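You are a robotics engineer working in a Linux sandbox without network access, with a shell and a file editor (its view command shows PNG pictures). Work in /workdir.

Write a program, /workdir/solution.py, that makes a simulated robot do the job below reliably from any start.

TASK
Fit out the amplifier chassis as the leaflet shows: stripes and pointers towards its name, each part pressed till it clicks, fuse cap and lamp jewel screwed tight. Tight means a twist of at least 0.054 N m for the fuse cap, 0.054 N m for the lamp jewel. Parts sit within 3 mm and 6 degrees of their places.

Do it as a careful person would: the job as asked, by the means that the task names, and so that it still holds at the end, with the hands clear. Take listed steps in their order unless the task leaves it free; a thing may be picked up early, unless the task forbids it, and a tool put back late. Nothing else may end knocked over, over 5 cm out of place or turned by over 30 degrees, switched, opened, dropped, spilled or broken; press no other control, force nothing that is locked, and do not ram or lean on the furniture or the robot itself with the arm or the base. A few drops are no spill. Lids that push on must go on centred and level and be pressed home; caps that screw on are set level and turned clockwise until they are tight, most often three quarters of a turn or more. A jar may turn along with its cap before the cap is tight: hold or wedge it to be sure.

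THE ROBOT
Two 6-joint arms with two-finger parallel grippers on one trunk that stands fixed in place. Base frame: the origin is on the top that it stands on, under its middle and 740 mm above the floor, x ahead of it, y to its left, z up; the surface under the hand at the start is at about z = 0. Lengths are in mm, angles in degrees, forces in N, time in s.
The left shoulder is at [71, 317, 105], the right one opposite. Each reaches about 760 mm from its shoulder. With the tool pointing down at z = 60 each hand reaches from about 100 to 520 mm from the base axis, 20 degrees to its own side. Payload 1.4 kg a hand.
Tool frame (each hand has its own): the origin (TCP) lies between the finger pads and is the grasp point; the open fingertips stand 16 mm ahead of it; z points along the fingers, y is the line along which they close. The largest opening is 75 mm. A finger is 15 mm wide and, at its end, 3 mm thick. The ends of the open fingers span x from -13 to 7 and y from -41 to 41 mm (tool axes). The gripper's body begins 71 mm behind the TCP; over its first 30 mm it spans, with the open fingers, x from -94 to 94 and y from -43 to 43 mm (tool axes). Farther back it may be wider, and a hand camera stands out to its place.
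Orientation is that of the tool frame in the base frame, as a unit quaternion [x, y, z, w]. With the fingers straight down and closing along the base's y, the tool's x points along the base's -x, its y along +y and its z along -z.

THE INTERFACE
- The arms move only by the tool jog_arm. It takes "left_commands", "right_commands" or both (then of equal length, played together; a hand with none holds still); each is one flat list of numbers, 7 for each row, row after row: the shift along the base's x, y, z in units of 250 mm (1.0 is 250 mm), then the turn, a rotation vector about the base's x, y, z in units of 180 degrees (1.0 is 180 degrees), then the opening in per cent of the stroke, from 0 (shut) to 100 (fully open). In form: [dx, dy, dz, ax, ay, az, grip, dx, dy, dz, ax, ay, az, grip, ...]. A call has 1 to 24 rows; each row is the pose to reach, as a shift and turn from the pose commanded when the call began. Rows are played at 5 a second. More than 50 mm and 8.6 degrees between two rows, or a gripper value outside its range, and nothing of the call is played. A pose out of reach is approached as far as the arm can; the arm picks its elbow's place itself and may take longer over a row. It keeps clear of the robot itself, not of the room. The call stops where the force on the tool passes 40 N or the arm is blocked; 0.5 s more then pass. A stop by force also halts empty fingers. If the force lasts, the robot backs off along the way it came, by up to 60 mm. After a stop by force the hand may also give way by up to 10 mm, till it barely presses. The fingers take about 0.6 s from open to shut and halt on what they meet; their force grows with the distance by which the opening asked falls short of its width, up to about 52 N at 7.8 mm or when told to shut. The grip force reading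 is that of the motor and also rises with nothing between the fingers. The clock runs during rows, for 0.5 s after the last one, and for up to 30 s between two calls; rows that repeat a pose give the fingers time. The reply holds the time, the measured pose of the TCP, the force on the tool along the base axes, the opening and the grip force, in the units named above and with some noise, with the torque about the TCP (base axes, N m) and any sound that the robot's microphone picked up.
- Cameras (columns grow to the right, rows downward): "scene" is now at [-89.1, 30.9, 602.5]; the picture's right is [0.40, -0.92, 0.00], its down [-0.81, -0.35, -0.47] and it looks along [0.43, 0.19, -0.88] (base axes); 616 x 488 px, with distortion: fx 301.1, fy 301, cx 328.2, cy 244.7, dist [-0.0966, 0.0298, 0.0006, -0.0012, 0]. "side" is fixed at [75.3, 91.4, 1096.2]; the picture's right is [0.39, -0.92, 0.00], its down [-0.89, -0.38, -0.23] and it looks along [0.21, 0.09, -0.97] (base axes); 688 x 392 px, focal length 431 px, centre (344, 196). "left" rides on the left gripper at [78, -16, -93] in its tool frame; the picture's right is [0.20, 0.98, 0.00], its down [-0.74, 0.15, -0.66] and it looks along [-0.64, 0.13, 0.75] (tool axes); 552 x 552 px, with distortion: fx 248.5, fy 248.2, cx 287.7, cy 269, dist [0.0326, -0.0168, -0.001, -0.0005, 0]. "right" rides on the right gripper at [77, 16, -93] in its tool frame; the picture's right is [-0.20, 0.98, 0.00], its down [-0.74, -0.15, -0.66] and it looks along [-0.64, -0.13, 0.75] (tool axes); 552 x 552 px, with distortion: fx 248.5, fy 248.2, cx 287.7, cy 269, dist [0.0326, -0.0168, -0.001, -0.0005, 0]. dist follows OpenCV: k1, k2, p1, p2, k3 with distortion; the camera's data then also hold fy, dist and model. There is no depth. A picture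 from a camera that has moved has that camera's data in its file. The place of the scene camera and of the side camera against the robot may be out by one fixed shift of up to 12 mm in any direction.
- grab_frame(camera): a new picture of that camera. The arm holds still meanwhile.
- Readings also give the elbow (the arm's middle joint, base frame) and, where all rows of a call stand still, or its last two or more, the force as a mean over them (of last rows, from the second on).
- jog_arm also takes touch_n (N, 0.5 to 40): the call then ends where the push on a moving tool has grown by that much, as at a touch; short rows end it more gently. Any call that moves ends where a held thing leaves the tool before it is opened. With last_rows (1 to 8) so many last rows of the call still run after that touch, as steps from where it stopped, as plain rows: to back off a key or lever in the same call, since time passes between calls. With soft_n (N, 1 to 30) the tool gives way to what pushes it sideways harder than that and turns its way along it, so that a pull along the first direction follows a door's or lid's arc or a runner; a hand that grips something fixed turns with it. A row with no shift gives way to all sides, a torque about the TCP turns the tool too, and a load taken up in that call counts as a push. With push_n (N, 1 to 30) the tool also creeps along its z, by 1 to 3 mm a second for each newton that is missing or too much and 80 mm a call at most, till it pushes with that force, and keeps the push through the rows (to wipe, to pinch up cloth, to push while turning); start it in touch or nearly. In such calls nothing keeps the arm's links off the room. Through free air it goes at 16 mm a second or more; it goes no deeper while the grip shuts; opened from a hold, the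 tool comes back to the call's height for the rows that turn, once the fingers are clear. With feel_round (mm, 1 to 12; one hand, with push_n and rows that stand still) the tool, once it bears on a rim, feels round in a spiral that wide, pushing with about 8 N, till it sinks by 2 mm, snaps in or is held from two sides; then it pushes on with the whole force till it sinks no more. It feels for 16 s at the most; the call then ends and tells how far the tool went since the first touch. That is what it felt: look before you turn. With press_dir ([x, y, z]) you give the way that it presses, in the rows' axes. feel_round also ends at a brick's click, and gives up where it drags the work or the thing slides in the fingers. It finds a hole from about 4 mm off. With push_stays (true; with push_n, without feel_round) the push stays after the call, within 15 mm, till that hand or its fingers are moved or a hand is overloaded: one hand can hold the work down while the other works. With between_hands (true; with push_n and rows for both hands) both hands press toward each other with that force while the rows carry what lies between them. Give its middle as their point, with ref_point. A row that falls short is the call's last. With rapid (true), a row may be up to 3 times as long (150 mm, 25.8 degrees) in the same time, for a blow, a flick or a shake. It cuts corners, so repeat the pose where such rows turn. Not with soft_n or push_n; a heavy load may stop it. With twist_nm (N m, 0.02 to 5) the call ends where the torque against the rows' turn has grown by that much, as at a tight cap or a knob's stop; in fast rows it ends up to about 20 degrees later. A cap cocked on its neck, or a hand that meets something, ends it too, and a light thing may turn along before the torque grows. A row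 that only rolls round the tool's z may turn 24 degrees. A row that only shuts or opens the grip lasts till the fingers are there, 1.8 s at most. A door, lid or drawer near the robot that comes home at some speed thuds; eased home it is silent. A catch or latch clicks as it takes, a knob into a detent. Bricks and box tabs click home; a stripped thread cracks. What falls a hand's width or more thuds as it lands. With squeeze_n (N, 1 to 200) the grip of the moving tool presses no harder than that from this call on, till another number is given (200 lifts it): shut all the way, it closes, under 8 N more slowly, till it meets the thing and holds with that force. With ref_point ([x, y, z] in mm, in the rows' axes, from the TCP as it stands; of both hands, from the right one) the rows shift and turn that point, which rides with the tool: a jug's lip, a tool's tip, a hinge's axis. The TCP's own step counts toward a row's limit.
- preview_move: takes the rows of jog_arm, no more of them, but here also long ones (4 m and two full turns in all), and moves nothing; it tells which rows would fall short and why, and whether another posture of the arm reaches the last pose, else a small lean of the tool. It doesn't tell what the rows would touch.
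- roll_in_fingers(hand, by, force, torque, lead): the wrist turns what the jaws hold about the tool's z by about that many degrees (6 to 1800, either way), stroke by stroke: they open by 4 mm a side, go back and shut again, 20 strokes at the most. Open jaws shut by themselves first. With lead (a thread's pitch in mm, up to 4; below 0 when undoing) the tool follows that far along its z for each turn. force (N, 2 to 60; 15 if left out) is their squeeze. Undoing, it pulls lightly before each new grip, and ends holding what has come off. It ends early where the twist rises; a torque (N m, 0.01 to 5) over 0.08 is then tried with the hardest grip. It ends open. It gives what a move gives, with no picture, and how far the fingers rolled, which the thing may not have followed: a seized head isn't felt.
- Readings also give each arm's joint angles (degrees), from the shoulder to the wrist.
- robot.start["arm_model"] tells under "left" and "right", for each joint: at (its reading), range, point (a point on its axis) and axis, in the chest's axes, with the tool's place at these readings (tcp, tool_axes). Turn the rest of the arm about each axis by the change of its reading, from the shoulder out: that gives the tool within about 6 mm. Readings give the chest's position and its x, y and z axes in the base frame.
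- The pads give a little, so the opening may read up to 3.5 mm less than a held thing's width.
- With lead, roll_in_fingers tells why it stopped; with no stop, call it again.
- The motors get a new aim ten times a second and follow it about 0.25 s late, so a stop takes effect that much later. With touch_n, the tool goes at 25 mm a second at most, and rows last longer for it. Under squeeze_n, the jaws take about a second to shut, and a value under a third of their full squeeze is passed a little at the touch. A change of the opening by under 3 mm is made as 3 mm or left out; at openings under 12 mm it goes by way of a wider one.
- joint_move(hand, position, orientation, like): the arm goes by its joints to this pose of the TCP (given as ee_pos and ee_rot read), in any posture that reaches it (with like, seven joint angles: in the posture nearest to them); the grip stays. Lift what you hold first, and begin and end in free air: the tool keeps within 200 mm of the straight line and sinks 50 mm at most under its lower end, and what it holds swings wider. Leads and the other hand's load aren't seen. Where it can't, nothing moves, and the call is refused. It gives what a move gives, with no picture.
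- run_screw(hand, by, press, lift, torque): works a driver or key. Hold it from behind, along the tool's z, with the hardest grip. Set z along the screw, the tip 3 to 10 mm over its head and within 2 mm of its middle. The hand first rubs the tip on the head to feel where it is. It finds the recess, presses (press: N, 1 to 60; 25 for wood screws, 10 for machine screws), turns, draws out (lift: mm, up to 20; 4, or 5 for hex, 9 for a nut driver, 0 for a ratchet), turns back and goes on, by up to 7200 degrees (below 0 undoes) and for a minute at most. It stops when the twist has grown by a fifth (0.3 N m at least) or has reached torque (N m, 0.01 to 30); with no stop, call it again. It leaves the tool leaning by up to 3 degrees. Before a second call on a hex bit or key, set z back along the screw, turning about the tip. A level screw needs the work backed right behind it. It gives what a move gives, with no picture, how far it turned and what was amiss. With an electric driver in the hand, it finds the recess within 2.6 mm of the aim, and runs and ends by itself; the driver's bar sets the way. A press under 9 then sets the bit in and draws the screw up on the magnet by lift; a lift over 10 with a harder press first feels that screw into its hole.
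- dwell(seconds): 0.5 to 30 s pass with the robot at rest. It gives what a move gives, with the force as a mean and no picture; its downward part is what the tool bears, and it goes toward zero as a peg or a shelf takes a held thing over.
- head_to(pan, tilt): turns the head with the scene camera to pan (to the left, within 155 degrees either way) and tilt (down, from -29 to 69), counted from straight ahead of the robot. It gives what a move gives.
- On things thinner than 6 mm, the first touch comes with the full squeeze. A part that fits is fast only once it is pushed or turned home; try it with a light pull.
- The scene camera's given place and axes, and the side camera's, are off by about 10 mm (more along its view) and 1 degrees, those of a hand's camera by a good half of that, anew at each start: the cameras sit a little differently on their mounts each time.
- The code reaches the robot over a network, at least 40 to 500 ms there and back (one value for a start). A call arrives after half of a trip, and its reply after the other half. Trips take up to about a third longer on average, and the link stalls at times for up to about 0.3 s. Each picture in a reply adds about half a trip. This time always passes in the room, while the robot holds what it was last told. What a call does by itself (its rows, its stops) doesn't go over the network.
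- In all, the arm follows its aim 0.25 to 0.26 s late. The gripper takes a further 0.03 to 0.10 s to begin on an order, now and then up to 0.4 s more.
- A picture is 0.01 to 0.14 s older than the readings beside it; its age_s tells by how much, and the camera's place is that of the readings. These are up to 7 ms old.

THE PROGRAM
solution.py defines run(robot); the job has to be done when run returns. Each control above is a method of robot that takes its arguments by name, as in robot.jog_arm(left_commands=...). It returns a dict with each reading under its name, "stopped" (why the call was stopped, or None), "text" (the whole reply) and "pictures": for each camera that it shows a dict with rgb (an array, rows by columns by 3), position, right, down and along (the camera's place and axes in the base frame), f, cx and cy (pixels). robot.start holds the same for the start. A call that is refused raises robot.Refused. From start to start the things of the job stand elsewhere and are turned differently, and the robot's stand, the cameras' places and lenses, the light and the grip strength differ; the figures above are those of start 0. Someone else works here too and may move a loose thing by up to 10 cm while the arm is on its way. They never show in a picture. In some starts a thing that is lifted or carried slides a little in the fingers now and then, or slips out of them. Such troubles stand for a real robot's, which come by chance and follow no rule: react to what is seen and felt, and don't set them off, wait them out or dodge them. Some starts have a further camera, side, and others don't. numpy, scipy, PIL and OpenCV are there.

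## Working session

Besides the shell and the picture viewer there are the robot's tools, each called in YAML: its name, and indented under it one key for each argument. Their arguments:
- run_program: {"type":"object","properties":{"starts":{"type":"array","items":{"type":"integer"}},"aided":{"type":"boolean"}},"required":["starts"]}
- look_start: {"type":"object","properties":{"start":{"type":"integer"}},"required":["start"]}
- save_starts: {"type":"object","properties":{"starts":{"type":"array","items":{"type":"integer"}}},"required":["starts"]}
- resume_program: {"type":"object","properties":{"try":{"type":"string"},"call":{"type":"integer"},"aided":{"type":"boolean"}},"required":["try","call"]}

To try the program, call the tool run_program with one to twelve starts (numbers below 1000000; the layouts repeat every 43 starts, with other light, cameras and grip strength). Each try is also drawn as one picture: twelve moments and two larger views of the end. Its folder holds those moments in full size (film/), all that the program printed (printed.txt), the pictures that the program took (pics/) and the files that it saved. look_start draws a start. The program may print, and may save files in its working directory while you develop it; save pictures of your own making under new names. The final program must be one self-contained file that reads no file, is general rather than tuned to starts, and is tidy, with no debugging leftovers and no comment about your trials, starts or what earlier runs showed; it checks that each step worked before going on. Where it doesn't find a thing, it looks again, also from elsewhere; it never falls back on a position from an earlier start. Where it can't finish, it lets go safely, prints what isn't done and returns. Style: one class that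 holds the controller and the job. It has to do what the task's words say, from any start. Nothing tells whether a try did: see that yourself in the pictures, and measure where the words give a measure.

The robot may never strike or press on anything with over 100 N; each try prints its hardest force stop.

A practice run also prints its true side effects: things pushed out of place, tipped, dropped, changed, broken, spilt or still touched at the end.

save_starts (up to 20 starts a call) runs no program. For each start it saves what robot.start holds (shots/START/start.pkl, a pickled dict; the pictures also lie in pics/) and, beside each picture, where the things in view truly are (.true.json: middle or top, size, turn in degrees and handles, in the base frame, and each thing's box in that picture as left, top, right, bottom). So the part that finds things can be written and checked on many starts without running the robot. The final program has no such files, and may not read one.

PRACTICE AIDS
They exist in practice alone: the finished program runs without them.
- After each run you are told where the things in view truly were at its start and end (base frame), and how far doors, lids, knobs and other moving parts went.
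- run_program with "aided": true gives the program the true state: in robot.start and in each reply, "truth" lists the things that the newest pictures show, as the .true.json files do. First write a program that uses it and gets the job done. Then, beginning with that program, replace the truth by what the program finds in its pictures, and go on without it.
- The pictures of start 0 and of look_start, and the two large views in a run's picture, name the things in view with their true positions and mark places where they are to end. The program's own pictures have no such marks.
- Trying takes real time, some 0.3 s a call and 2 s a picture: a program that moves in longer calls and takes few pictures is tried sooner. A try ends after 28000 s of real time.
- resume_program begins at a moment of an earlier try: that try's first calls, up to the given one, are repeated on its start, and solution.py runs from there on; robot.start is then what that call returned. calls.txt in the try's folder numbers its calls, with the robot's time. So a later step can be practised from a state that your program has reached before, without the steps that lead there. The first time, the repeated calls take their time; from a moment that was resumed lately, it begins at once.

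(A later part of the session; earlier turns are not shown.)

```bash
cd /workdir && cat src/c_math.py src/d_class.py
```

```text
# ---------------------------------------------------------------- poses


def shift(x, y, z):
    """Pose (4 x 4) that only shifts; the arguments may be arrays."""
    offset = np.stack(np.broadcast_arrays(x, y, z), -1)
    pose = np.tile(np.eye(4), offset.shape[:-1] + (1, 1))
    pose[..., :3, 3] = offset
    return pose


def turn(axis, degrees):
    """Pose that only turns about the axis "x", "y" or "z"."""
    angle = np.radians(degrees)
    i, j = {"x": (1, 2), "y": (2, 0), "z": (0, 1)}[axis]
    pose = np.tile(np.eye(4), np.shape(angle) + (1, 1))
    pose[..., i, i] = pose[..., j, j] = np.cos(angle)
    pose[..., j, i] = np.sin(angle)
    pose[..., i, j] = -np.sin(angle)
    return pose


def to_pose(step):
    """Pose from a shift (mm) and a rotation vector (degrees)."""
    step = np.array(step, float)
    pose = shift(*step[..., :3].T)
    pose[..., :3, :3] = Rotation.from_rotvec(step[..., 3:], degrees=True).as_matrix()
    return pose


def to_step(pose):
    return np.concatenate([pose[..., :3, 3], Rotation.from_matrix(pose[..., :3, :3]).as_rotvec(degrees=True)], -1)


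def small_step(pose):
    """Like to_step, for turns of a few degrees and arrays of any shape."""
    skew = pose[..., :3, :3] - np.swapaxes(pose[..., :3, :3], -1, -2)
    return np.concatenate([pose[..., :3, 3], np.degrees(skew[..., [2, 0, 1], [1, 2, 0]]) / 2], -1)


def inverse(pose):
    return np.linalg.inv(pose)


def carry(pose, points):
    """Points (n x 3) carried by one pose or by an array of poses."""
    return np.asarray(points, float) @ np.swapaxes(pose[..., :3, :3], -1, -2) + pose[..., None, :3, 3]


def unit(vector):
    return vector / np.maximum(np.linalg.norm(vector, axis=-1, keepdims=True), 1e-9)


def wrapped(degrees):
    return (degrees + 180) % 360 - 180


def heading(vector):
    return np.degrees(np.arctan2(vector[..., 1], vector[..., 0]))


# ---------------------------------------------------------------- pictures


def project(view, points):
    """Pixels at which a view shows points of the base frame."""
    local = (np.asarray(points, float) - view.pose[:3, 3]) @ view.pose[:3, :3]
    x, y = np.moveaxis(np.clip(local[..., :2] / np.maximum(local[..., 2:], 1e-3), -1.7, 1.7), -1, 0)
    k1, k2, p1, p2, k3 = view.dist
    r2 = x * x + y * y
    gain = 1 + r2 * (k1 + r2 * (k2 + r2 * k3))
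    bent = [x * gain + 2 * p1 * x * y + p2 * (r2 + 2 * x * x), y * gain + p1 * (r2 + 2 * y * y) + 2 * p2 * x * y]
    return np.stack(bent, -1) * view.focal + view.centre


def sample(image, pixels):
    """Values of an image at an array of pixels; zero outside of it."""
    flat = np.asarray(pixels, np.float32).reshape(-1, 2)
    padded = np.zeros((len(flat) // 1024 + 1, 1024, 2), np.float32)
    padded.reshape(-1, 2)[:len(flat)] = flat
    values = cv2.remap(image, padded, None, cv2.INTER_LINEAR)
    return values.reshape(-1, *image.shape[2:])[:len(flat)].reshape(pixels.shape[:-1] + image.shape[2:])


def gradients(image):
    smooth = cv2.GaussianBlur(image, (0, 0), 0.7)
    return [np.atleast_3d(cv2.Sobel(smooth, -1, 1 - k, k, scale=1 / 8)) for k in (0, 1)]


def in_sight(view, points):
    return sample(view.free, project(view, points)) > 0.99


def pixel_slopes(view, frame, points):
    """How the pixels of points move (n x 2 x 6) as their frame takes a small step."""
    nudged = frame @ to_pose(np.eye(6) * 0.01)
    return np.moveaxis(project(view, carry(nudged, points)) - project(view, carry(frame, points)), 0, -1) / 0.01


def level_grid(centre, half_x, half_y, pitch):
    """Level grid of points, laid out as seen from the front: rows run towards -x, columns towards -y."""
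    x, y = (np.arange(round(h / pitch), -round(h / pitch) - 1, -1) * pitch for h in (half_x, half_y))
    return np.stack(np.broadcast_arrays(x[:, None], y[None, :], 0.0), -1) + centre


def peak_offset(before, at, after):
    """Where a parabola through three values peaks, in steps from the middle one."""
    return np.clip((after - before) / np.maximum(2 * (2 * at - before - after), 1e-9), -0.5, 0.5)


def search(score, spread, rounds=5, samples=1500):
    """Cross-entropy search round zero for the step with the highest score."""
    rng = np.random.default_rng(0)
    steps = rng.normal(size=(samples, len(spread))) * spread
    steps[0] = 0
    for _ in range(rounds):
        elite = steps[np.argsort(-score(steps))[:samples // 40]]
        steps = elite[rng.integers(len(elite), size=samples) * rng.integers(2, size=samples)]
        steps = steps + rng.normal(size=(samples, len(elite))) @ (elite - elite.mean(0)) * 0.7 / np.sqrt(len(elite))
        steps[:len(elite)] = elite
    return steps[np.argmax(score(steps))]


def mark_picture(name, width, height):
    """What a name or a socket of the chassis looks like from above, and the mask of what counts."""
    fine = MARK_PITCH / 8
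    grid = level_grid(0, height / 2 + 1.5, width / 2 + 1, MARK_PITCH)
    rows, columns = grid.shape[:2]
    canvas = np.zeros((rows * 8, columns * 8), np.float32)
    mask = np.ones((rows, columns), np.float32)
    if name in PIN_RINGS:
        radius, hole, angles = PIN_RINGS[name]
        for angle in np.radians(angles):
            spot = np.array(canvas.shape[::-1]) / 2 - 0.5 - radius / fine * np.array([np.sin(angle), np.cos(angle)])
            cv2.circle(canvas, np.round(spot * 16).astype(int), round(hole / fine * 16), -1, -1, shift=4)
        mask *= np.abs(np.linalg.norm(grid, axis=-1) - radius - 0.5) < 2.8
    else:
        sheet = Image.new("L", (700, 140))
        ImageDraw.Draw(sheet).text((20, 10), name, 255, ImageFont.load_default(90), stroke_width=4)
        size = (2 * round(width / fine / 2), 2 * round(height / fine / 2))
        top, left = (canvas.shape[0] - size[1]) // 2, (canvas.shape[1] - size[0]) // 2
        canvas[top:top + size[1], left:left + size[0]] = np.array(sheet.crop(sheet.getbbox()).resize(size)) / 255
    return cv2.GaussianBlur(cv2.resize(canvas, (columns, rows), interpolation=cv2.INTER_AREA), (0, 0), 1.0), mask


def edge_candidates(view, pixels, normals, signs, reach):
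    """The four clearest edges along each normal: their offsets (px) and weights.

    A sign of 1 asks for an edge that is brighter along the normal, -1 for a darker one, 0 for either."""
    steps = np.arange(-reach - 0.5, reach + 0.6, 0.5)
    spots = pixels[:, None] + normals[:, None] * steps[:, None]
    along = normals[:, None, ::-1] * [1, -1]
    gx, gy = (sum(sample(g, spots + k * along) for k in (-1, 0, 1)) / 3 for g in view.gradients)
    across = gx * normals[:, None, :1] + gy * normals[:, None, 1:]
    strength = np.linalg.norm(across, axis=-1)
    aligned = strength ** 2 / ((gx ** 2 + gy ** 2).sum(-1) + 1e-6)
    weight = aligned ** 3 * strength ** 2 / (strength ** 2 + 4.0 ** 2) * (across.sum(-1) * signs[:, None] >= 0)
    before, at, after = strength[:, :-2], strength[:, 1:-1], strength[:, 2:]
    weight = weight[:, 1:-1] * (at > before) * (at >= after)
    offset = steps[1:-1] + 0.5 * peak_offset(before, at, after)
    best = np.argsort(-weight, axis=1)[:, :4]
    return np.take_along_axis(offset, best, 1), np.take_along_axis(weight, best, 1)


def fit_outline(outlines, spread, reaches=(12, 5, 2.5), mean=None):
    """Fits the step of a rigid thing's frame that lays its outline on the edges of one or more views.

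    outlines(step) gives (view, frame, points, tangents, signs) for each view. Returns the step,
    the information that the edges give on it and the share of the outline that lies on an edge."""
    spread = np.maximum(spread, 1e-3)
    mean = np.zeros(6) if mean is None else mean
    step, information, support = np.zeros(6), np.zeros((6, 6)), 0.0
    for reach in reaches:
        found = []
        for view, frame, points, tangents, signs in outlines(step):
            if len(points):
                pixels = project(view, carry(frame, points))
                normals = unit(project(view, carry(frame, points + 0.1 * tangents)) - pixels)[:, ::-1] * [1, -1]
                slopes = np.einsum("ni,nij->nj", normals, pixel_slopes(view, frame, points))
                found.append((slopes, *edge_candidates(view, pixels, normals, signs, reach)))
        if not found:
            return step, np.zeros((6, 6)), 0.0
        slopes, offsets, weights = (np.concatenate(column) for column in zip(*found))
        move = np.zeros(6)
        if reach > 3:
            lags = np.arange(-reach - 3, reach + 3.1, 0.25)
            table = (weights[..., None] * np.exp(-0.5 * ((lags - offsets[..., None]) / (0.4 + reach / 12)) ** 2)).max(1)

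            def score(moves):
                index = np.clip(np.round((moves @ slopes.T - lags[0]) * 4).astype(int), 0, len(lags) - 1)
                prior = (((step + moves - mean) / spread) ** 2).sum(1)
                return table[np.arange(len(table)), index].sum(1) - 0.004 * len(table) * prior

            pixel_gain = np.sqrt((slopes ** 2).mean(0)) + 1e-9
            move = search(score, np.minimum(spread, 0.6 * reach / pixel_gain))
        for sigma in (1.0, 0.8, 0.6, 0.5, 0.5):
            gaps = offsets - (slopes @ move)[:, None]
            pull = weights * np.exp(-0.5 * (gaps / sigma) ** 2)
            support = pull.max(1).mean()
            pull = pull / (pull.sum(1, keepdims=True) + 0.15)
            information = slopes.T * pull.sum(1) @ slopes
            move = move + np.linalg.solve(information + np.diag(spread ** -2.0),
                                          slopes.T @ (pull * gaps).sum(1) - (step + move - mean) / spread ** 2)
        step = to_step(to_pose(step) @ to_pose(move))
    return step, information, support


# ---------------------------------------------------------------- shapes


def spread_along(line, pitch):
    """Points at most a pitch apart along a polyline."""
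    line = np.asarray(line, float)
    pieces = [np.linspace(a, b, int(np.linalg.norm(b - a) / pitch) + 1, endpoint=False) for a, b in zip(line, line[1:])]
    return np.vstack(pieces + [line[-1:]])


def turned_points(profile, pitch):
    """Points on the body that a profile (radius, height) sweeps round the z axis."""
    rings = []
    for radius, height in spread_along(profile, pitch):
        angles = np.linspace(0, 2 * np.pi, int(2 * np.pi * radius / pitch) + 1, endpoint=False)
        rings.append(np.stack([radius * np.cos(angles), radius * np.sin(angles), np.full_like(angles, height)], 1))
    return np.vstack(rings)


def box_points(x0, x1, y0, y1, z0, z1, pitch):
    """Points on the faces of a box."""
    axes = [np.linspace(a, b, int(np.ceil((b - a) / pitch)) + 1) for a, b in ((x0, x1), (y0, y1), (z0, z1))]
    points = np.stack(np.meshgrid(*axes), -1).reshape(-1, 3)
    return points[(np.isclose(points, (x0, y0, z0)) | np.isclose(points, (x1, y1, z1))).any(1)]


def gripper_points(opening):
    """Points on those faces of the hand that can meet something, in the tool frame."""
    points = []
    for z, far, near_depth, far_depth in spread_along(FINGER_CUTS, 12):
        for share in np.linspace(0, 1, int((8 - far) / 14) + 2):
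            x, depth = 8 + share * (far - 8), near_depth + share * (far_depth - near_depth)
            points += [(x, side * (opening / 2 + d), z) for side in (-1, 1) for d in (0, depth)]
    for x0, x1, y0, y1, z0, z1 in HAND_BOXES:
        if z1 > -100:
            points += list(box_points(x0, x1, y0, y1, z1, z1, 16))
        points += list(spread_along([(x0, y0, z0), (x1, y0, z0), (x1, y1, z0), (x0, y1, z0), (x0, y0, z0)], 30))
    return np.array(points)


def tray_outline(eye):
    """Points and tangents of a tray's outer edge as it shows from a point in its frame."""
    points, tangents = [], []
    for outward in np.array([(1, 0, 0), (0, 1, 0), (-1, 0, 0), (0, -1, 0)]):
        tangent = np.cross([0, 0, 1], outward)
        half, length = np.abs(outward[:2]) @ TRAY_HALF, np.abs(tangent[:2]) @ TRAY_HALF - 14
        sight = unit(np.array([eye @ outward - half, eye[2]]))
        height = TRAY_RIM / 2 if sight[0] > 0 else TRAY_RIM - TRAY_EDGE
        middle = outward * (half - TRAY_EDGE * (1 - sight[1])) + [0, 0, height - TRAY_EDGE * sight[0]]
        points += [middle + t * tangent for t in np.linspace(-length, length, 40)]
        tangents += [tangent] * 40
    return np.array(points), np.array(tangents)


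def map_cells(points):
    cells = np.rint((np.nan_to_num(points[..., :2]) - MAP_CORNER) / MAP_CELL).astype(np.int32)
    return cells[..., 0].clip(0, MAP_SHAPE[0] - 1) * MAP_SHAPE[1] + cells[..., 1].clip(0, MAP_SHAPE[1] - 1)


def height_layers(clouds):
    """For each margin, the height above which a point is that far clear of the table and of all the clouds."""
    heights = np.zeros(MAP_SHAPE, np.float32)
    for cloud in clouds:
        np.maximum.at(heights.reshape(-1), map_cells(cloud), cloud[:, 2].astype(np.float32))
    layers = [heights]
    for growth in np.diff(MARGINS):
        size = 2 * round(growth / MAP_CELL) + 1
        layers.append(cv2.dilate(layers[-1], cv2.getStructuringElement(cv2.MORPH_ELLIPSE, (size, size))) + float(growth))
    return np.array(layers).reshape(len(MARGINS), -1)


def clearance(layers, poses, points):
    """For each pose, the largest margin that all the points keep when it carries them; below 0 if they sink in."""
    shape, poses = poses.shape[:-2], poses.reshape(-1, 4, 4).astype(np.float32)
    result = np.empty(len(poses))
    for first in range(0, len(poses), 1000):
        chunk = poses[first:first + 1000]
        placed = np.asarray(points, np.float32) @ np.swapaxes(chunk[:, :3, :3], 1, 2) + chunk[:, None, :3, 3]
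        cells, heights = map_cells(placed), placed[..., 2]
        found = np.minimum((heights - layers[0][cells]).min(1), 0)
        clear = np.flatnonzero(found >= 0)
        for margin, layer in zip(MARGINS[1:], layers[1:]):
            clear = clear[(heights[clear] >= layer[cells[clear]]).all(1)]
            found[clear] = margin
        result[first:first + 1000] = found
    return np.nan_to_num(result, nan=-99.0).reshape(shape)


def make_kind(name, facts):
    """A kind of part, with the points that stand for its body and all the ways to hold it."""
    kind = SimpleNamespace(name=name, **facts)
    radii, heights = np.array(kind.profile).T
    kind.radius, kind.height = radii.max(), heights.max()
    kind.cloud, kind.hull = turned_points(kind.profile, 1.3), turned_points(kind.profile, 11)
    azimuth, tilt, grip = (a.ravel() for a in np.meshgrid(np.arange(0, 360, 10), np.arange(-70, 81, 10), kind.grips))
    tools = shift(0, 0, grip) @ turn("z", azimuth) @ turn("y", 180 - tilt) @ shift(1.5, 0, -kind.depth)
    tips = carry(tools, [(-5, 0, 16), (5.5, 0, 16), (-17, 0, 1)])[..., 2].min(1)
    palm = carry(tools, spread_along([(-94, 0, -68), (96, 0, -68)], 5))
    beside = np.linalg.norm(palm[..., :2], axis=-1) > kind.radius + 6
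    usable = (tips >= kind.bare) & (beside | (palm[..., 2] > kind.height + 6)).all(1)
    cosine, sine = np.cos(np.radians(tilt)), np.abs(np.sin(np.radians(tilt))) + 1e-3
    retreat = np.minimum((kind.height - tips + 14) / cosine, (kind.radius + 30 - kind.depth * sine) / sine)
    width = 2 * np.interp(grip, heights, radii)
    kind.grasps = SimpleNamespace(tool=tools[usable], tilt=tilt[usable], grip=grip[usable], retreat=retreat[usable],
                                  width=width[usable])
    return kind

class AmplifierFitter:
    """The controller of both arms and the job that they do."""

    def __init__(self, robot):
        self.robot = robot
        self.reply = robot.start
        self.base, self.limits, self.mount = {}, {}, {}
        for hand in HANDS:
            model = robot.start["arm_model"][hand]
            self.base[hand] = np.add(robot.start["chest position"], [*model["point"][0][:2], model["point"][1][2]])
            self.limits[hand] = np.delete(model["range"], 2, 0).T
        self.read = {hand: self.read_pose(hand) for hand in HANDS}
        self.aim = dict(self.read)
        self.opening = dict.fromkeys(HANDS, OPEN)
        self.calibration = {hand: CALIBRATION_MEAN.copy() for hand in HANDS}
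        self.finger_fix = {}
        self.fixes = []
        self.places = []
        self.landmark = {}
        self.mark_pictures = [mark_picture(name, width, height) for name, _, width, height in MARKS]
        self.kinds = {name: make_kind(name, facts) for name, facts in KINDS.items()}
        self.parts, self.holders, self.unseen = [], [], []
        self.rng = np.random.default_rng(0)
        self.held = dict.fromkeys(HANDS)

    def place(self, name):
        """Pose of the chassis or of the tray on a hand's side."""
        return self.places[self.landmark[name]]

    @property
    def chassis(self):
        return self.place("chassis")

    # ------------------------------------------------------------ kinematics

    def links(self, hand, joints):
        """Frames of shoulder, elbow, wrist pitch, wrist yaw and tool for joint angles (... x 6)."""
        side = HANDS[hand]
        q = np.moveaxis(joints, -1, 0)
        shoulder = shift(*self.base[hand]) @ turn("z", side * q[0]) @ shift(20, 0, 0) @ turn("y", q[1])
        elbow = shoulder @ shift(0, 0, 264) @ turn("y", q[2])
        pitch = elbow @ shift(-60, 0, 245) @ turn("y", q[3])
        yaw = pitch @ shift(0, 0, 74) @ turn("x", side * (q[4] - 90))
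        return shoulder, elbow, pitch, yaw, yaw @ turn("z", side * q[5]) @ shift(*TCP_OFFSET)

    def solve(self, hand, tool):
        """Joint angles at which an ideal arm has this tool pose; NaN where it is too far away."""
        side = HANDS[hand]
        wrist = tool[..., :3, 3] - tool[..., :3, :3] @ TCP_OFFSET - self.base[hand]
        swing = heading(wrist)
        local = turn("z", -swing) @ tool
        pitch = np.arctan2(local[..., 0, 2], local[..., 2, 2]) % (2 * np.pi)
        out = np.hypot(wrist[..., 0], wrist[..., 1]) - 20 - 74 * np.sin(pitch)
        up = wrist[..., 2] - 74 * np.cos(pitch)
        forearm = np.hypot(60, 245)
        cosine = (out ** 2 + up ** 2 - 264 ** 2 - forearm ** 2) / (2 * 264 * forearm)
        bend = np.arccos(np.where(np.abs(cosine) < 1, cosine, np.nan))
        shoulder = np.arctan2(out, up) - np.arctan2(forearm * np.sin(bend), 264 + forearm * cosine)
        elbow = bend + np.arctan2(60, 245)
        yaw = np.pi / 2 - side * np.arcsin(np.clip(local[..., 1, 2], -1, 1))
        roll = side * np.arctan2(local[..., 1, 0], local[..., 1, 1])
        return np.degrees(np.stack([side * np.radians(swing), shoulder, elbow, pitch - shoulder - elbow, yaw, roll], -1))

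    def joint_errors(self, hand, joints, calibration):
        """By how much the joints truly stand beyond what they read."""
        shoulder, elbow, pitch, yaw, tool = self.links(hand, joints)
        weight = carry(tool, [(-44, 0, -86)])[..., 0, :]
        errors = np.zeros(joints.shape) + calibration[:6]
        for k, (frame, axis) in enumerate(((shoulder, 1), (elbow, 1), (pitch, 1), (yaw, 0))):
            lever = (np.cross(weight - frame[..., :3, 3], [0, 0, -1e-3]) * frame[..., :3, axis]).sum(-1)
            errors[..., k + 1] += calibration[12 + k] * lever * (HANDS[hand] if axis == 0 else 1)
        return errors

    def true_tool(self, hand, joints, calibration=None):
        calibration = self.calibration[hand] if calibration is None else calibration
        tool = self.links(hand, joints + self.joint_errors(hand, joints, calibration))[-1]
        return self.base_step(hand, calibration) @ tool

    def base_step(self, hand, calibration):
        lean = turn("x", calibration[19]) @ turn("y", calibration[20])
        middle = self.base[hand] + [300, 0, 0]
        return shift(*middle + calibration[16:19]) @ lean @ shift(*-middle)

    def joints_for(self, hand, tool):
        """Joint readings at which the tool truly has this pose."""
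        ideal = self.solve(hand, inverse(self.base_step(hand, self.calibration[hand])) @ tool)
        joints = ideal - self.calibration[hand][:6]
        for _ in range(2):
            joints = ideal - self.joint_errors(hand, joints, self.calibration[hand])
        return joints

    def joint_room(self, hand, joints):
        """Degrees to the nearest end of a joint; a nearly straight elbow counts as one."""
        low, high = self.limits[hand]
        room = np.minimum(np.minimum(joints - low, high - joints).min(-1), (joints[..., 2] - 30) / 2)
        return np.nan_to_num(room, nan=-99.0)

    def joints(self, hand):
        return self.solve(hand, self.read[hand])

    def tool(self, hand):
        return self.true_tool(hand, self.joints(hand))

    def camera_mount(self, hand, calibration=None):
        calibration = self.calibration[hand] if calibration is None else calibration
        return inverse(to_pose(calibration[6:12])) @ self.mount[hand]

    # ------------------------------------------------------------ moving

    def read_pose(self, hand):
        pose = self.links(hand, np.delete(self.reply[hand + "_joint angles"], 2))[-1]
        pose[:3, 3] = self.reply[hand + "_ee_pos"]
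        return pose

    def take_reply(self, reply):
        self.reply = reply
        self.read = {hand: self.read_pose(hand) for hand in HANDS}
        return reply

    def play(self, hand, joints, **options):
        """Plays rows of joint readings. Returns why the arm stopped early, or None."""
        poses = self.links(hand, np.array(joints))[-1]
        for first in range(0, len(poses), 24):
            rows, aim = poses[first:first + 24], self.aim[hand]
            turns = Rotation.from_matrix(rows[:, :3, :3] @ aim[:3, :3].T).as_rotvec() / np.pi
            grip = np.full((len(rows), 1), 100 * self.opening[hand] / OPEN)
            commands = np.hstack([(rows[:, :3, 3] - aim[:3, 3]) / 250, turns, grip]).ravel().tolist()
            reply = self.take_reply(self.robot.jog_arm(**{hand + "_commands": commands}, **options))
            lost = reply["stopped"] or "push_n" in options
            self.aim[hand] = self.read[hand] if lost else rows[-1]
            if reply["stopped"]:
                return reply["stopped"]
        return None

    def aimed_joints(self, hand):
        """The joint angles that the arm is told to hold."""
        return self.solve(hand, self.aim[hand])

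    def lead(self, hand, joints, point, force):
        """How far the joints' aim must lead them for a point of the tool to push with a force."""
        points = carry(self.links(hand, joints + np.vstack([np.zeros(6), 0.01 * np.eye(6)]))[-1], [point])[:, 0]
        return GIVE * ((points[1:] - points[0]) / 1000 / np.radians(0.01) @ force)

    def spaced(self, hand, path, stride):
        """Rows along a path of joint angles that are at most a stride (mm) and 7 degrees apart and ease in and out."""
        fine = np.concatenate([np.linspace(a, b, 40, endpoint=False) for a, b in zip(path, path[1:])] + [path[-1:]])
        poses = self.links(hand, fine)[-1]
        steps = to_step(inverse(poses[:-1]) @ poses[1:])
        cost = np.maximum(np.linalg.norm(steps[:, :3], axis=1) / stride, np.linalg.norm(steps[:, 3:], axis=1) / 7)
        cost = np.concatenate([[0], np.cumsum(cost + 1e-9)])
        ease = np.minimum(1, np.minimum(np.arange(1, 200), 3) / 3)
        count = int(np.ceil(cost[-1])) + 2
        pace = np.minimum(ease[:count], ease[:count][::-1]) if count < 200 else np.ones(count)
        marks = np.cumsum(pace) / pace.sum() * cost[-1]
        return np.stack([np.interp(marks, cost, column) for column in fine.T], 1)

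    def straight(self, hand, start, goal):
        """Joint readings along the straight line between two true tool poses."""
        step = to_step(inverse(start) @ goal)
        return self.joints_for(hand, start @ to_pose(np.linspace(0, 1, 7)[:, None] * step))

    def follow(self, hand, path, stride=30, **options):
        path = np.vstack([self.aimed_joints(hand), path])
        rows = self.spaced(hand, path, stride)
        return self.play(hand, [*rows, rows[-1]], **options)

    def glide(self, hand, goal, stride=15, **options):
        """Moves the tool straight to a true pose."""
        start = self.true_tool(hand, self.aimed_joints(hand))
        return self.follow(hand, self.straight(hand, start, goal)[1:], stride, **options)

    def settle(self, hand, goal, tolerance=0.45, tries=3):
        """Brings the tool exactly to a true pose close by, shaking off the joints' friction."""
        joints = self.joints_for(hand, goal)
        for _ in range(tries):
            stopped = self.play(hand, joints + SHAKE)
            if stopped:
                return stopped
            miss = np.linalg.norm((self.read[hand] - self.aim[hand])[:3, 3])
            gap = to_step(inverse(self.aim[hand]) @ self.read[hand])
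            self.aim[hand] = self.aim[hand] @ to_pose(gap * (1 if miss > 1 else 0.6))
            if miss < tolerance:
                break
        return None

    def set_opening(self, hand, opening, **options):
        self.opening[hand] = float(np.clip(opening, 0, OPEN))
        self.play(hand, [self.solve(hand, self.aim[hand])] * 3, **options)
        return self.reply[hand + "_opening"]
```

```bash
cd /workdir && cat src/e_plan.py src/f_see.py src/g_grasp.py
```

```text
    # ------------------------------------------------------------ keeping clear

    def furniture(self):
        """Clouds of points on all that stands on the table apart from the parts."""
        clouds = [carry(self.chassis, box_points(*box, top, top, 1.3)) for *box, top in FURNITURE]
        leaflet = box_points(185, 345, -330, 220, 0, 0, 1.3)
        leaflet[:, 2] = np.minimum((leaflet[:, 0] - 175) * 2.2, 280) - CHASSIS_TOP
        clouds.append(carry(self.chassis, leaflet))
        for place, radius, height in FIXTURES:
            clouds.append(carry(self.chassis @ shift(*place, 0), turned_points([(radius, height), (0, height)], 1.3)))
        for tray in map(self.place, HANDS):
            x, y = TRAY_HALF
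            floor = box_points(-x, x, -y, y, TRAY_FLOOR, TRAY_FLOOR, 1.3)
            floor[(np.abs(floor[:, :2]) > (x - 7, y - 7)).any(1), 2] = TRAY_RIM
            clouds.append(carry(tray, floor))
        clouds.append(turned_points([(55, 700), (0, 700)], 1.3))
        return clouds

    def obstacles(self, hand, without=()):
        """Height layers of everything that this hand must keep clear of."""
        clouds = self.furniture()
        for other, base in self.base.items():
            radius, height = (62, 150) if other == hand else (100, 450)
            clouds.append(turned_points([(radius, height), (0, height)], 1.3) + [*base[:2], 0])
            clouds.append(box_points(-45, 45, -110, 110, 8, 8, 1.3) + [*base[:2], 0])
        for holder in self.holders:
            clouds.append(carry(holder.pose, turned_points([(holder.radius, 0), (0, 0)], 1.3)))
        for part in self.parts:
            if part.pose is not None and all(part is not other for other in (*without, *self.held.values())):
                clouds.append(carry(part.pose, part.kind.cloud))
        clouds += [carry(self.chassis, box_points(*box, top, top, 1.3)) for *box, top in self.unseen]
        return height_layers(clouds)

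    def hand_points(self, hand):
        """Points on the hand and on what it holds, in the tool frame."""
        part = self.held[hand]
        if part is None:
            return gripper_points(self.opening[hand])
        return np.vstack([gripper_points(2 * part.kind.radius), carry(part.in_hand, part.kind.hull)])

    def route(self, hand, goal, layers):
        """Joint angles along a way to a goal that keeps well clear, or None."""
        start, points = self.aimed_joints(hand), self.hand_points(hand)
        ends = clearance(layers, self.true_tool(hand, np.array([start, goal])), points)
        low, high = self.limits[hand]
        best = (np.inf, None, -99)
        for count, wildness in ((1, 0.0), (60, 0.5), (120, 1.0), (240, 1.6)):
            lift = np.array([0, -14, -4, -4, 0, 0]) * self.rng.uniform(0, 2, (count, 2, 1))
            noise = self.rng.normal(size=(count, 2, 6)) * [4, 4, 9, 9, 4, 8]
            shares = np.sort(self.rng.uniform(-0.3, 1.3, (count, 2, 1)).clip(0, 1), 1)
            vias = np.clip(start + shares * (goal - start) + wildness * (lift + noise), low + 3, high - 3)
            vias[..., 2] = np.maximum(vias[..., 2], 36)
            paths = np.concatenate([np.tile(start, (count, 1, 1)), vias, np.tile(goal, (count, 1, 1))], 1)
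            steps = np.diff(paths, axis=1)
            share = (np.arange(12)[:, None] + 0.5) / 12
            room = clearance(layers, self.true_tool(hand, paths[:, :3, None] + steps[:, :, None] * share), points)
            lengths = np.linalg.norm(steps * [6, 6, 5, 4, 3, 1.5], axis=-1)
            risk = np.where(room < 0, 200 - 10 * room, (1 - room / MARGINS[-1]) ** 2 * 30)
            costs = ((lengths + 5) * (1 + risk.mean(-1))).sum(1)
            k = costs.argmin()
            if costs[k] < best[0]:
                best = (costs[k], paths[k, 1:], room[k].min())
            if best[2] >= (MARGINS[-1] if count == 1 else min(20, *ends)):
                break
        return best[1] if best[2] >= min(4, *ends) else None

    def travel(self, hand, goal, layers=None):
        """Takes the arm through free air to these joint angles, the other arm out of its way."""
        other = self.other(hand)
        if not np.array_equal(goal, PARKED) and np.abs(self.joints(other) - PARKED).max() > 5:
            self.travel(other, PARKED)
        path = self.route(hand, goal, self.obstacles(hand) if layers is None else layers)
        if path is None:
            raise Setback(f"no free way for the {hand} arm")
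        stopped = self.follow(hand, path, 35)
        if stopped:
            raise Setback(f"the {hand} arm was stopped on its way: {stopped}")

    def other(self, hand):
        return next(other for other in HANDS if other != hand)

    def rise(self, hand, height):
        """Lifts the hand straight up, as far as the arm reaches."""
        start = self.true_tool(hand, self.aimed_joints(hand))
        goals = shift(0, 0, np.linspace(0, height, 13)) @ start
        within = np.cumprod(self.joint_room(hand, self.joints_for(hand, goals[1:])) > 0.5).sum()
        if within:
            self.glide(hand, goals[within])

    def look_at(self, hand, point, distance, elevation=60, earlier=(), without=()):
        """Takes a view of a point from about this distance and elevation, from elsewhere than the earlier views."""
        count = 5000
        uniform = lambda low, high: self.rng.uniform(low, high, count)
        swing = heading(np.asarray(point) - self.base[hand])
        tools = (turn("z", swing + uniform(-25, 25)) @ turn("y", 180 - uniform(-10, 50)) @ turn("x", uniform(-25, 25))
                 @ turn("z", uniform(-110, 110)))
        ranges = distance * uniform(0.85, 1.0) ** self.rng.choice([1, -1, -4], count)
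        aside = uniform(-1, 1)
        sights = (turn("y", -uniform(8, 30)) @ turn("x", 15 * aside))[:, :3, 2] * ranges[:, None]
        mount = self.camera_mount(hand)[:3, 3]
        tools[:, :3, 3] = point - np.einsum("nij,nj->ni", tools[:, :3, :3], mount + sights)
        joints = self.joints_for(hand, tools)
        usable = self.joint_room(hand, joints) > 3
        tools, joints, ranges, aside = tools[usable], joints[usable], ranges[usable], aside[usable]
        layers = self.obstacles(hand)
        room = clearance(layers, tools, self.hand_points(hand))
        rays = unit(carry(tools, [mount])[:, 0] - point)
        line = point + rays[:, None] * np.linspace(25, distance * 0.8, 20)[:, None]
        blocking = self.obstacles(hand, without)[2] if without else layers[2]
        cost = (((np.degrees(np.arcsin(rays[:, 2])) - elevation) / 12) ** 2 + (np.log(ranges / distance) / 0.2) ** 2
                + 0.5 * aside ** 2 + (MARGINS[-1] - room) / 5 + (line[..., 2] < blocking[map_cells(line)]).sum(1)
                + np.linalg.norm((joints - self.joints(hand)) * [1, 1, 1, 1, 1, 0.5], axis=1) / 60)
        for view in earlier:
            apart = np.degrees(np.arccos((rays @ unit(view.pose[:3, 3] - point)).clip(-1, 1)))
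            cost += 12 * np.exp(-(apart / 28) ** 2)
        cost[room < 14] = np.inf
        if not np.isfinite(cost).any():
            raise Setback(f"the {hand} camera finds no place to look from")
        self.travel(hand, joints[cost.argmin()], layers)
        return self.steady_view(hand)

    # ------------------------------------------------------------ placing the cameras

    def make_view(self, picture):
        axes = Rotation.from_matrix(np.array([picture["right"], picture["down"], picture["along"]]).T)
        pose = shift(*picture["position"])
        pose[:3, :3] = axes.as_matrix()
        rgb = np.asarray(picture["rgb"], np.float32)
        return SimpleNamespace(
            pose=pose, rgb=rgb, grey=rgb.mean(2), gradients=gradients(rgb), free=np.ones(rgb.shape[:2], np.float32),
            focal=np.array([picture["f"], picture.get("fy", picture["f"])]), fixes={}, marks=0,
            centre=np.array([picture["cx"], picture["cy"]]), dist=picture.get("dist", np.zeros(5)))

    def grab(self, camera):
        return self.make_view(self.robot.grab_frame(camera=camera)["pictures"][camera])

    def hand_view(self, hand):
        """A picture from a hand's camera, placed by the arm's readings and calibration."""
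        view = self.grab(hand)
        self.mount.setdefault(hand, inverse(self.read[hand]) @ view.pose)
        self.read[hand] = view.pose @ inverse(self.mount[hand])
        view.hand, view.joints, view.opening = hand, self.joints(hand), self.reply[hand + "_opening"]
        self.place_view(view)
        if hand not in self.finger_fix and self.held[hand] is None:
            self.fit_fingers(view)
        self.mask_gripper(view)
        return view

    def steady_view(self, hand):
        """A view from the resting hand, placed exactly by the chassis and the trays where it shows them."""
        self.take_reply(self.robot.dwell(seconds=0.5))
        view = self.hand_view(hand)
        self.anchor(view)
        return view

    def anchor(self, view):
        """Finds the landmarks in a view and improves the calibration by them."""
        known = sum(fix.hand == view.hand for fix in self.fixes)
        spread = np.repeat([(14, 3), (6, 1.2), (4, 0.8), (3, 0.6), (2, 0.4)][min(known, 4)], 3)
        if known < 4:
            self.sight_chassis(view, spread)
        self.fix_by_marks(view, spread, 4.0)
        self.fix_by_marks(view, spread, 2.0)
        if known or view.fixes:
            for side in HANDS:
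                self.fix_by_tray(view, side, spread)
        if view.fixes:
            self.note_fixes(view)
            self.calibrate()
        self.place_view(view)

    def anchor_again(self, views):
        """Goes over earlier views once more, now that the calibration tells closely where their landmarks are."""
        spread = np.repeat((2, 0.4), 3)
        self.fixes = [fix for fix in self.fixes if not any(fix.joints is view.joints for view in views)]
        for view in views:
            view.fixes = {}
            self.place_view(view)
            self.fix_by_marks(view, spread, 4.0)
            self.fix_by_marks(view, spread, 2.0)
            for side in HANDS:
                self.fix_by_tray(view, side, spread)
            if view.fixes:
                self.note_fixes(view)
        self.calibrate()
        for view in views:
            self.place_view(view)

    def place_view(self, view):
        """Sets the pose of a view from the arm's readings and from the landmarks found in it."""
        tool, mount = self.true_tool(view.hand, view.joints), self.camera_mount(view.hand)
        information, pull = np.diag(WOBBLE ** -2.0), np.zeros(6)
        for index, (seen, known) in view.fixes.items():
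            information = information + known
            pull += known @ to_step(inverse(tool) @ self.places[index] @ seen @ inverse(mount))
        view.tool = tool @ to_pose(np.linalg.solve(information, pull))
        view.pose = view.tool @ mount

    def finger_lines(self, hand, opening):
        for outline, side in zip(FINGER_OUTLINES, (HANDS[hand], -HANDS[hand])):
            yield side, (outline + [0, opening / 2, 0]) * [1, side, 1]

    def mask_gripper(self, view):
        """Marks the pixels that the gripper leaves free."""
        shapes = [[(x, y, z) for x in (8, -62) for y in (-65, 65) for z in (-63, -130)]]
        for side, line in self.finger_lines(view.hand, view.opening):
            root = (FINGER_ROOT + [0, view.opening / 2, 0]) * [1, side, 1]
            shapes += [line[1:6], np.vstack([line[:2], line[5:], root])]
        for corners in shapes:
            pixels = np.round(project(view, carry(view.tool, corners))).astype(np.int32)
            cv2.fillConvexPoly(view.free, cv2.convexHull(pixels), 0)
        view.free = cv2.erode(view.free, np.ones((5, 5)), borderValue=0)

    def fit_fingers(self, view):
        """Finds from the open fingers' outline how the camera truly sits on the hand."""
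        points, tangents = [], []
        for side, line in self.finger_lines(view.hand, view.opening):
            for a, b in zip(line, line[1:]):
                count = max(3, int(np.linalg.norm(b - a) / 2))
                points += list(a + (b - a) * (np.arange(count)[:, None] + 0.5) / count)
                tangents += [unit(b - a) * side] * count
        nominal = view.pose @ inverse(self.mount[view.hand])
        step, information, support = fit_outline(
            lambda step: [(view, nominal @ to_pose(step), np.array(points), np.array(tangents), np.ones(len(points)))],
            CALIBRATION_SPREAD[6:12], (30, 12, 4, 2.5))
        if support > 0.5:
            self.finger_fix[view.hand] = step, np.linalg.cholesky(information + 1e-6 * np.eye(6)).T
            self.calibration[view.hand][6:12] = step
            self.place_view(view)

    def mark_scores(self, view, reach):
        """For each mark in sight: its place and how well the picture matches it at shifts of up to a reach."""
        for (_, place, width, height), (picture, mask) in zip(MARKS, self.mark_pictures):
            area = carry(self.chassis, level_grid(place, height / 2 + 1.5, width / 2 + 1, 3).reshape(-1, 3))
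            if not in_sight(view, area).all():
                continue
            half_x, half_y = (np.array(picture.shape) // 2 + round(reach / MARK_PITCH)) * MARK_PITCH
            patch = sample(view.grey, project(view, carry(self.chassis, level_grid(place, half_x, half_y, MARK_PITCH))))
            scores = cv2.matchTemplate(patch, picture, cv2.TM_CCOEFF_NORMED, mask=mask)
            yield np.array(place, float), np.nan_to_num(scores, posinf=0, neginf=0).clip(-1, 1)

    def sight_chassis(self, view, spread):
        """Turns and shifts a view roughly to where it must be to show the marks as it does."""
        reach = round(3 * spread[0] + 12 * spread[3])
        found = list(self.mark_scores(view, reach))
        if len(found) < 5:
            return
        places = np.array([place for place, _ in found])
        tables = [cv2.GaussianBlur(cv2.dilate(scores.clip(0.3) ** 2, np.ones((5, 5))), (0, 0), 2) for _, scores in found]
        eye = inverse(self.chassis) @ view.pose

        def score(steps):
            rays = carry(eye @ inverse(to_pose(steps)) @ inverse(eye), places) - eye[:3, 3]
            gaps = eye[:3, 3] + rays * ((places[:, 2] - eye[2, 3]) / rays[..., 2])[..., None] - places
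            cells = (reach - gaps[..., 1::-1]) / MARK_PITCH
            return sum(sample(table, cells[:, k]) for k, table in enumerate(tables))

        view.pose = view.pose @ to_pose(search(score, spread, 8, 12000))
        view.tool = view.pose @ inverse(self.camera_mount(view.hand))

    def fix_by_marks(self, view, spread, reach):
        """Places a view exactly by the names and sockets of the chassis."""
        places, pixels = [], []
        for place, scores in self.mark_scores(view, reach):
            row, column = np.unravel_index(scores.argmax(), scores.shape)
            if scores[row, column] > 0.7 and 0 < row < len(scores) - 1 and 0 < column < len(scores) - 1:
                cell = np.array([row + peak_offset(*scores[row - 1:row + 2, column]),
                                 column + peak_offset(*scores[row, column - 1:column + 2])])
                places.append(place)
                pixels.append(project(view, carry(self.chassis, [place + [*(reach - cell * MARK_PITCH), 0]]))[0])
        view.marks = 0
        view.fixes.pop(self.landmark["chassis"], None)
        if len(places) < 2:
            return self.place_view(view)
        points, start, mount = carry(self.chassis, places), view.tool, self.camera_mount(view.hand)

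        def misses(step):
            view.tool = start @ to_pose(step)
            view.pose = view.tool @ mount
            return (project(view, points) - pixels).ravel() / 0.15

        step = np.zeros(6)
        for scale in (30, 10, 4, 2, 2):
            gaps = misses(step)
            slopes = np.array([misses(step + 0.01 * e) - gaps for e in np.eye(6)]).T / 0.01
            weights = np.repeat(1 / (1 + (gaps.reshape(-1, 2) ** 2).sum(1) / scale ** 2), 2)
            information = slopes.T * weights @ slopes
            step -= np.linalg.solve(information + np.diag(spread ** -2.0), slopes.T @ (weights * gaps) + step / spread ** 2)
        view.marks = int((np.linalg.norm(misses(step).reshape(-1, 2), axis=1) < 4).sum())
        if view.marks >= (2 if spread[0] <= 2 else 5):
            view.fixes[self.landmark["chassis"]] = inverse(self.chassis) @ view.pose, information
        else:
            self.place_view(view)

    def fix_by_tray(self, view, side, spread):
        """Finds where a view stands to a tray by the tray's grey edge against the wood."""
        index = self.landmark[side]
        sightings = sum(index in fix.indices for fix in self.fixes)
        spread = spread + np.repeat((0, 0) if sightings > 1 else (4, 0.5), 3)
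        in_tool = inverse(view.tool) @ self.places[index]
        points, tangents = tray_outline(carry(inverse(self.places[index]), view.pose[None, :3, 3])[0])
        placed = carry(self.places[index], points)
        shown = in_sight(view, placed) & ~self.behind_chassis(view, placed)
        shown &= np.linalg.norm(placed - view.pose[:3, 3], axis=1) < 450
        if shown.sum() < 45:
            return
        floor = carry(self.places[index], level_grid((0, 0, TRAY_FLOOR), 110, 110, 10).reshape(-1, 3))
        floor = floor[in_sight(view, floor) & ~self.behind_chassis(view, floor)]
        if len(floor) < 50:
            return
        view.tray_colour = np.median(sample(view.rgb, project(view, floor)), 0) + 1
        red, _, blue = cv2.split(cv2.GaussianBlur(view.rgb / view.tray_colour, (0, 0), 0.6))
        greyest = cv2.erode(np.log((red + 0.1) / (blue + 0.1)), np.ones((9, 9)))[..., None]
        warmth = SimpleNamespace(**vars(view))
        warmth.gradients = [slope * (greyest < 0.17) for slope in gradients(160 * (red - blue))]
        points, tangents = carry(in_tool, points[shown]), tangents[shown] @ in_tool[:3, :3].T
        step, information, support = fit_outline(
            lambda step: [(warmth, view.tool @ to_pose(step), points, tangents, -np.ones(len(points)))],
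            spread, (6 * spread[0], 6, 3, 2.5))
        view.tray_support = getattr(view, "tray_support", {}) | {side: (round(float(support), 2), len(points))}
        if support > 0.56:
            view.fixes[index] = inverse(view.tool @ to_pose(step) @ in_tool) @ view.pose, information * 0.5

    def behind_chassis(self, view, points):
        line = carry(inverse(self.chassis), np.linspace(points, view.pose[:3, 3], 60)[1:])
        return np.any([(line > (x0, y0, -99)).all(-1) & (line < (x1, y1, top)).all(-1)
                       for x0, x1, y0, y1, top in FURNITURE], (0, 1))

    def note_fixes(self, view):
        """Keeps for the calibration how a view stood to its landmarks; all of them share the arm's wobble."""
        indices = (list(view.fixes) * 3)[:3]
        blocks = [view.fixes[index][1] * (k < len(view.fixes)) for k, index in enumerate(indices)]
        stacked = np.vstack(blocks)
        information = block_diag(*blocks) - stacked @ np.linalg.solve(sum(blocks) + np.diag(WOBBLE ** -2.0), stacked.T)
        values, vectors = np.linalg.eigh(information)
        self.fixes.append(SimpleNamespace(
            hand=view.hand, joints=view.joints, indices=indices, seen=[view.fixes[index][0] for index in indices],
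            root=(vectors * np.sqrt(values.clip(0))).T))

    def calibrate(self):
        """Fits both arms' errors and the landmarks' places to all the views that show landmarks."""
        start = np.array(self.places)
        fixes = {hand: [np.array([getattr(fix, key) for fix in self.fixes if fix.hand == hand])
                        for key in ("joints", "indices", "seen", "root")] for hand in HANDS}
        size = 2 * len(CALIBRATION_MEAN)

        def misses(x):
            moves = x[size:].reshape(-1, 3)
            places = start @ shift(moves[:, 0], moves[:, 1], 0) @ turn("z", moves[:, 2])
            self.places = list(places)
            rows = [(moves / [30, 30, 4]).ravel()]
            for hand, calibration in zip(HANDS, x[:size].reshape(2, -1)):
                self.calibration[hand] = calibration.copy()
                rows.append((calibration - CALIBRATION_MEAN) / CALIBRATION_SPREAD)
                if hand in self.finger_fix:
                    step, root = self.finger_fix[hand]
                    rows.append(root @ (calibration[6:12] - step))
                joints, indices, seen, roots = fixes[hand]
                if len(joints):
                    tools = places[indices] @ seen @ inverse(self.camera_mount(hand))
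                    gaps = small_step(inverse(self.true_tool(hand, joints))[:, None] @ tools)
                    rows.append(np.einsum("nij,nj->ni", roots, gaps.reshape(-1, 18)).ravel())
            return np.concatenate(rows)

        guess = np.concatenate([*self.calibration.values(), np.zeros(3 * len(start))])
        return misses(least_squares(misses, guess, loss="soft_l1", f_scale=2.0, max_nfev=8, ftol=1e-3, x_scale="jac").x)

    def set_landmark(self, name, pose):
        self.landmark[name] = len(self.places)
        self.places.append(pose)

    def find_chassis(self, view):
        """How well a picture of the scene camera shows the chassis, and the chassis' rough pose in it."""
        pitch = 3.0
        grid = level_grid((330, 0, CHASSIS_TOP + 14), 330, 720, pitch)
        ground = np.log(sample(view.rgb, project(view, grid)).min(2) + 20)
        ground -= cv2.GaussianBlur(ground, (0, 0), 8)
        plan = level_grid(0, 114, 150, pitch)
        window = np.ones(plan.shape[:2], np.float32)
        contrast = np.sqrt(cv2.matchTemplate(ground ** 2, window, cv2.TM_CCORR) + 0.01 * window.size)
        best = (-1, None)
        for yaw in range(-44, 45, 2):
            local = carry(turn("z", -yaw), plan)
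            drawn = np.zeros(plan.shape[:2], np.float32)
            for name, place, width, height in MARKS:
                gap = local[..., :2] - place[:2]
                if name in PIN_RINGS:
                    drawn += np.linalg.norm(gap, axis=-1) < width * 0.8
                else:
                    drawn += 0.4 * (np.abs(gap) < (height / 2, width / 2)).all(-1)
            drawn = cv2.GaussianBlur(drawn, (0, 0), 1) - cv2.GaussianBlur(drawn, (0, 0), 8)
            _, score, _, (column, row) = cv2.minMaxLoc(
                cv2.matchTemplate(ground, drawn, cv2.TM_CCOEFF) / np.linalg.norm(drawn) / contrast)
            if score > best[0]:
                x, y, _ = grid[row + len(plan) // 2, column + plan.shape[1] // 2]
                best = (score, shift(x, y, CHASSIS_TOP) @ turn("z", yaw))
        return best

    # ------------------------------------------------------------ choosing a grasp

    def grasp_costs(self, hand, part, poses, layers, rise, chosen=None):
        """What each grasp of a part costs when it stands at each of these poses; infinite if it can't be made.

        The hand comes and goes along its fingers, and the part goes straight up or down by the rise."""
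        grasps = part.kind.grasps
        chosen = np.arange(len(grasps.tool)) if chosen is None else chosen
        tools = poses @ grasps.tool[chosen]
        back = shift(0, 0, -grasps.retreat[chosen])
        stations = np.stack([tools, tools @ shift(0, 0, -grasps.retreat[chosen] / 2), tools @ back,
                             shift(0, 0, rise) @ tools], -3)
        joints = self.joints_for(hand, stations)
        room = self.joint_room(hand, joints).min(-1)
        usable = room > 1.5
        margin = np.full(room.shape, -99.0)
        margin[usable] = clearance(layers, stations[usable], gripper_points(2 * part.kind.radius + FINGER_GAP)).min(-1)
        cost = 6 / (1 + margin.clip(0) / 2) + 4 / (1 + room.clip(0) / 4) + (grasps.tilt[chosen] / 45) ** 2
        return np.where(margin >= 0, cost, np.inf)

    def best_grasp(self, part, goal, hands=HANDS):
        """The hand and the grasp that take a part best from where it is to a goal, or None."""
        best = (np.inf, None, None)
        for hand in hands:
            layers = self.obstacles(hand, [part])
            costs = (self.grasp_costs(hand, part, part.pose, layers, part.kind.stem + 10)
                     + self.grasp_costs(hand, part, goal, layers, part.kind.stem + 10))
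            if costs.min() < best[0]:
                best = (costs.min(), hand, costs.argmin())
        return best
```

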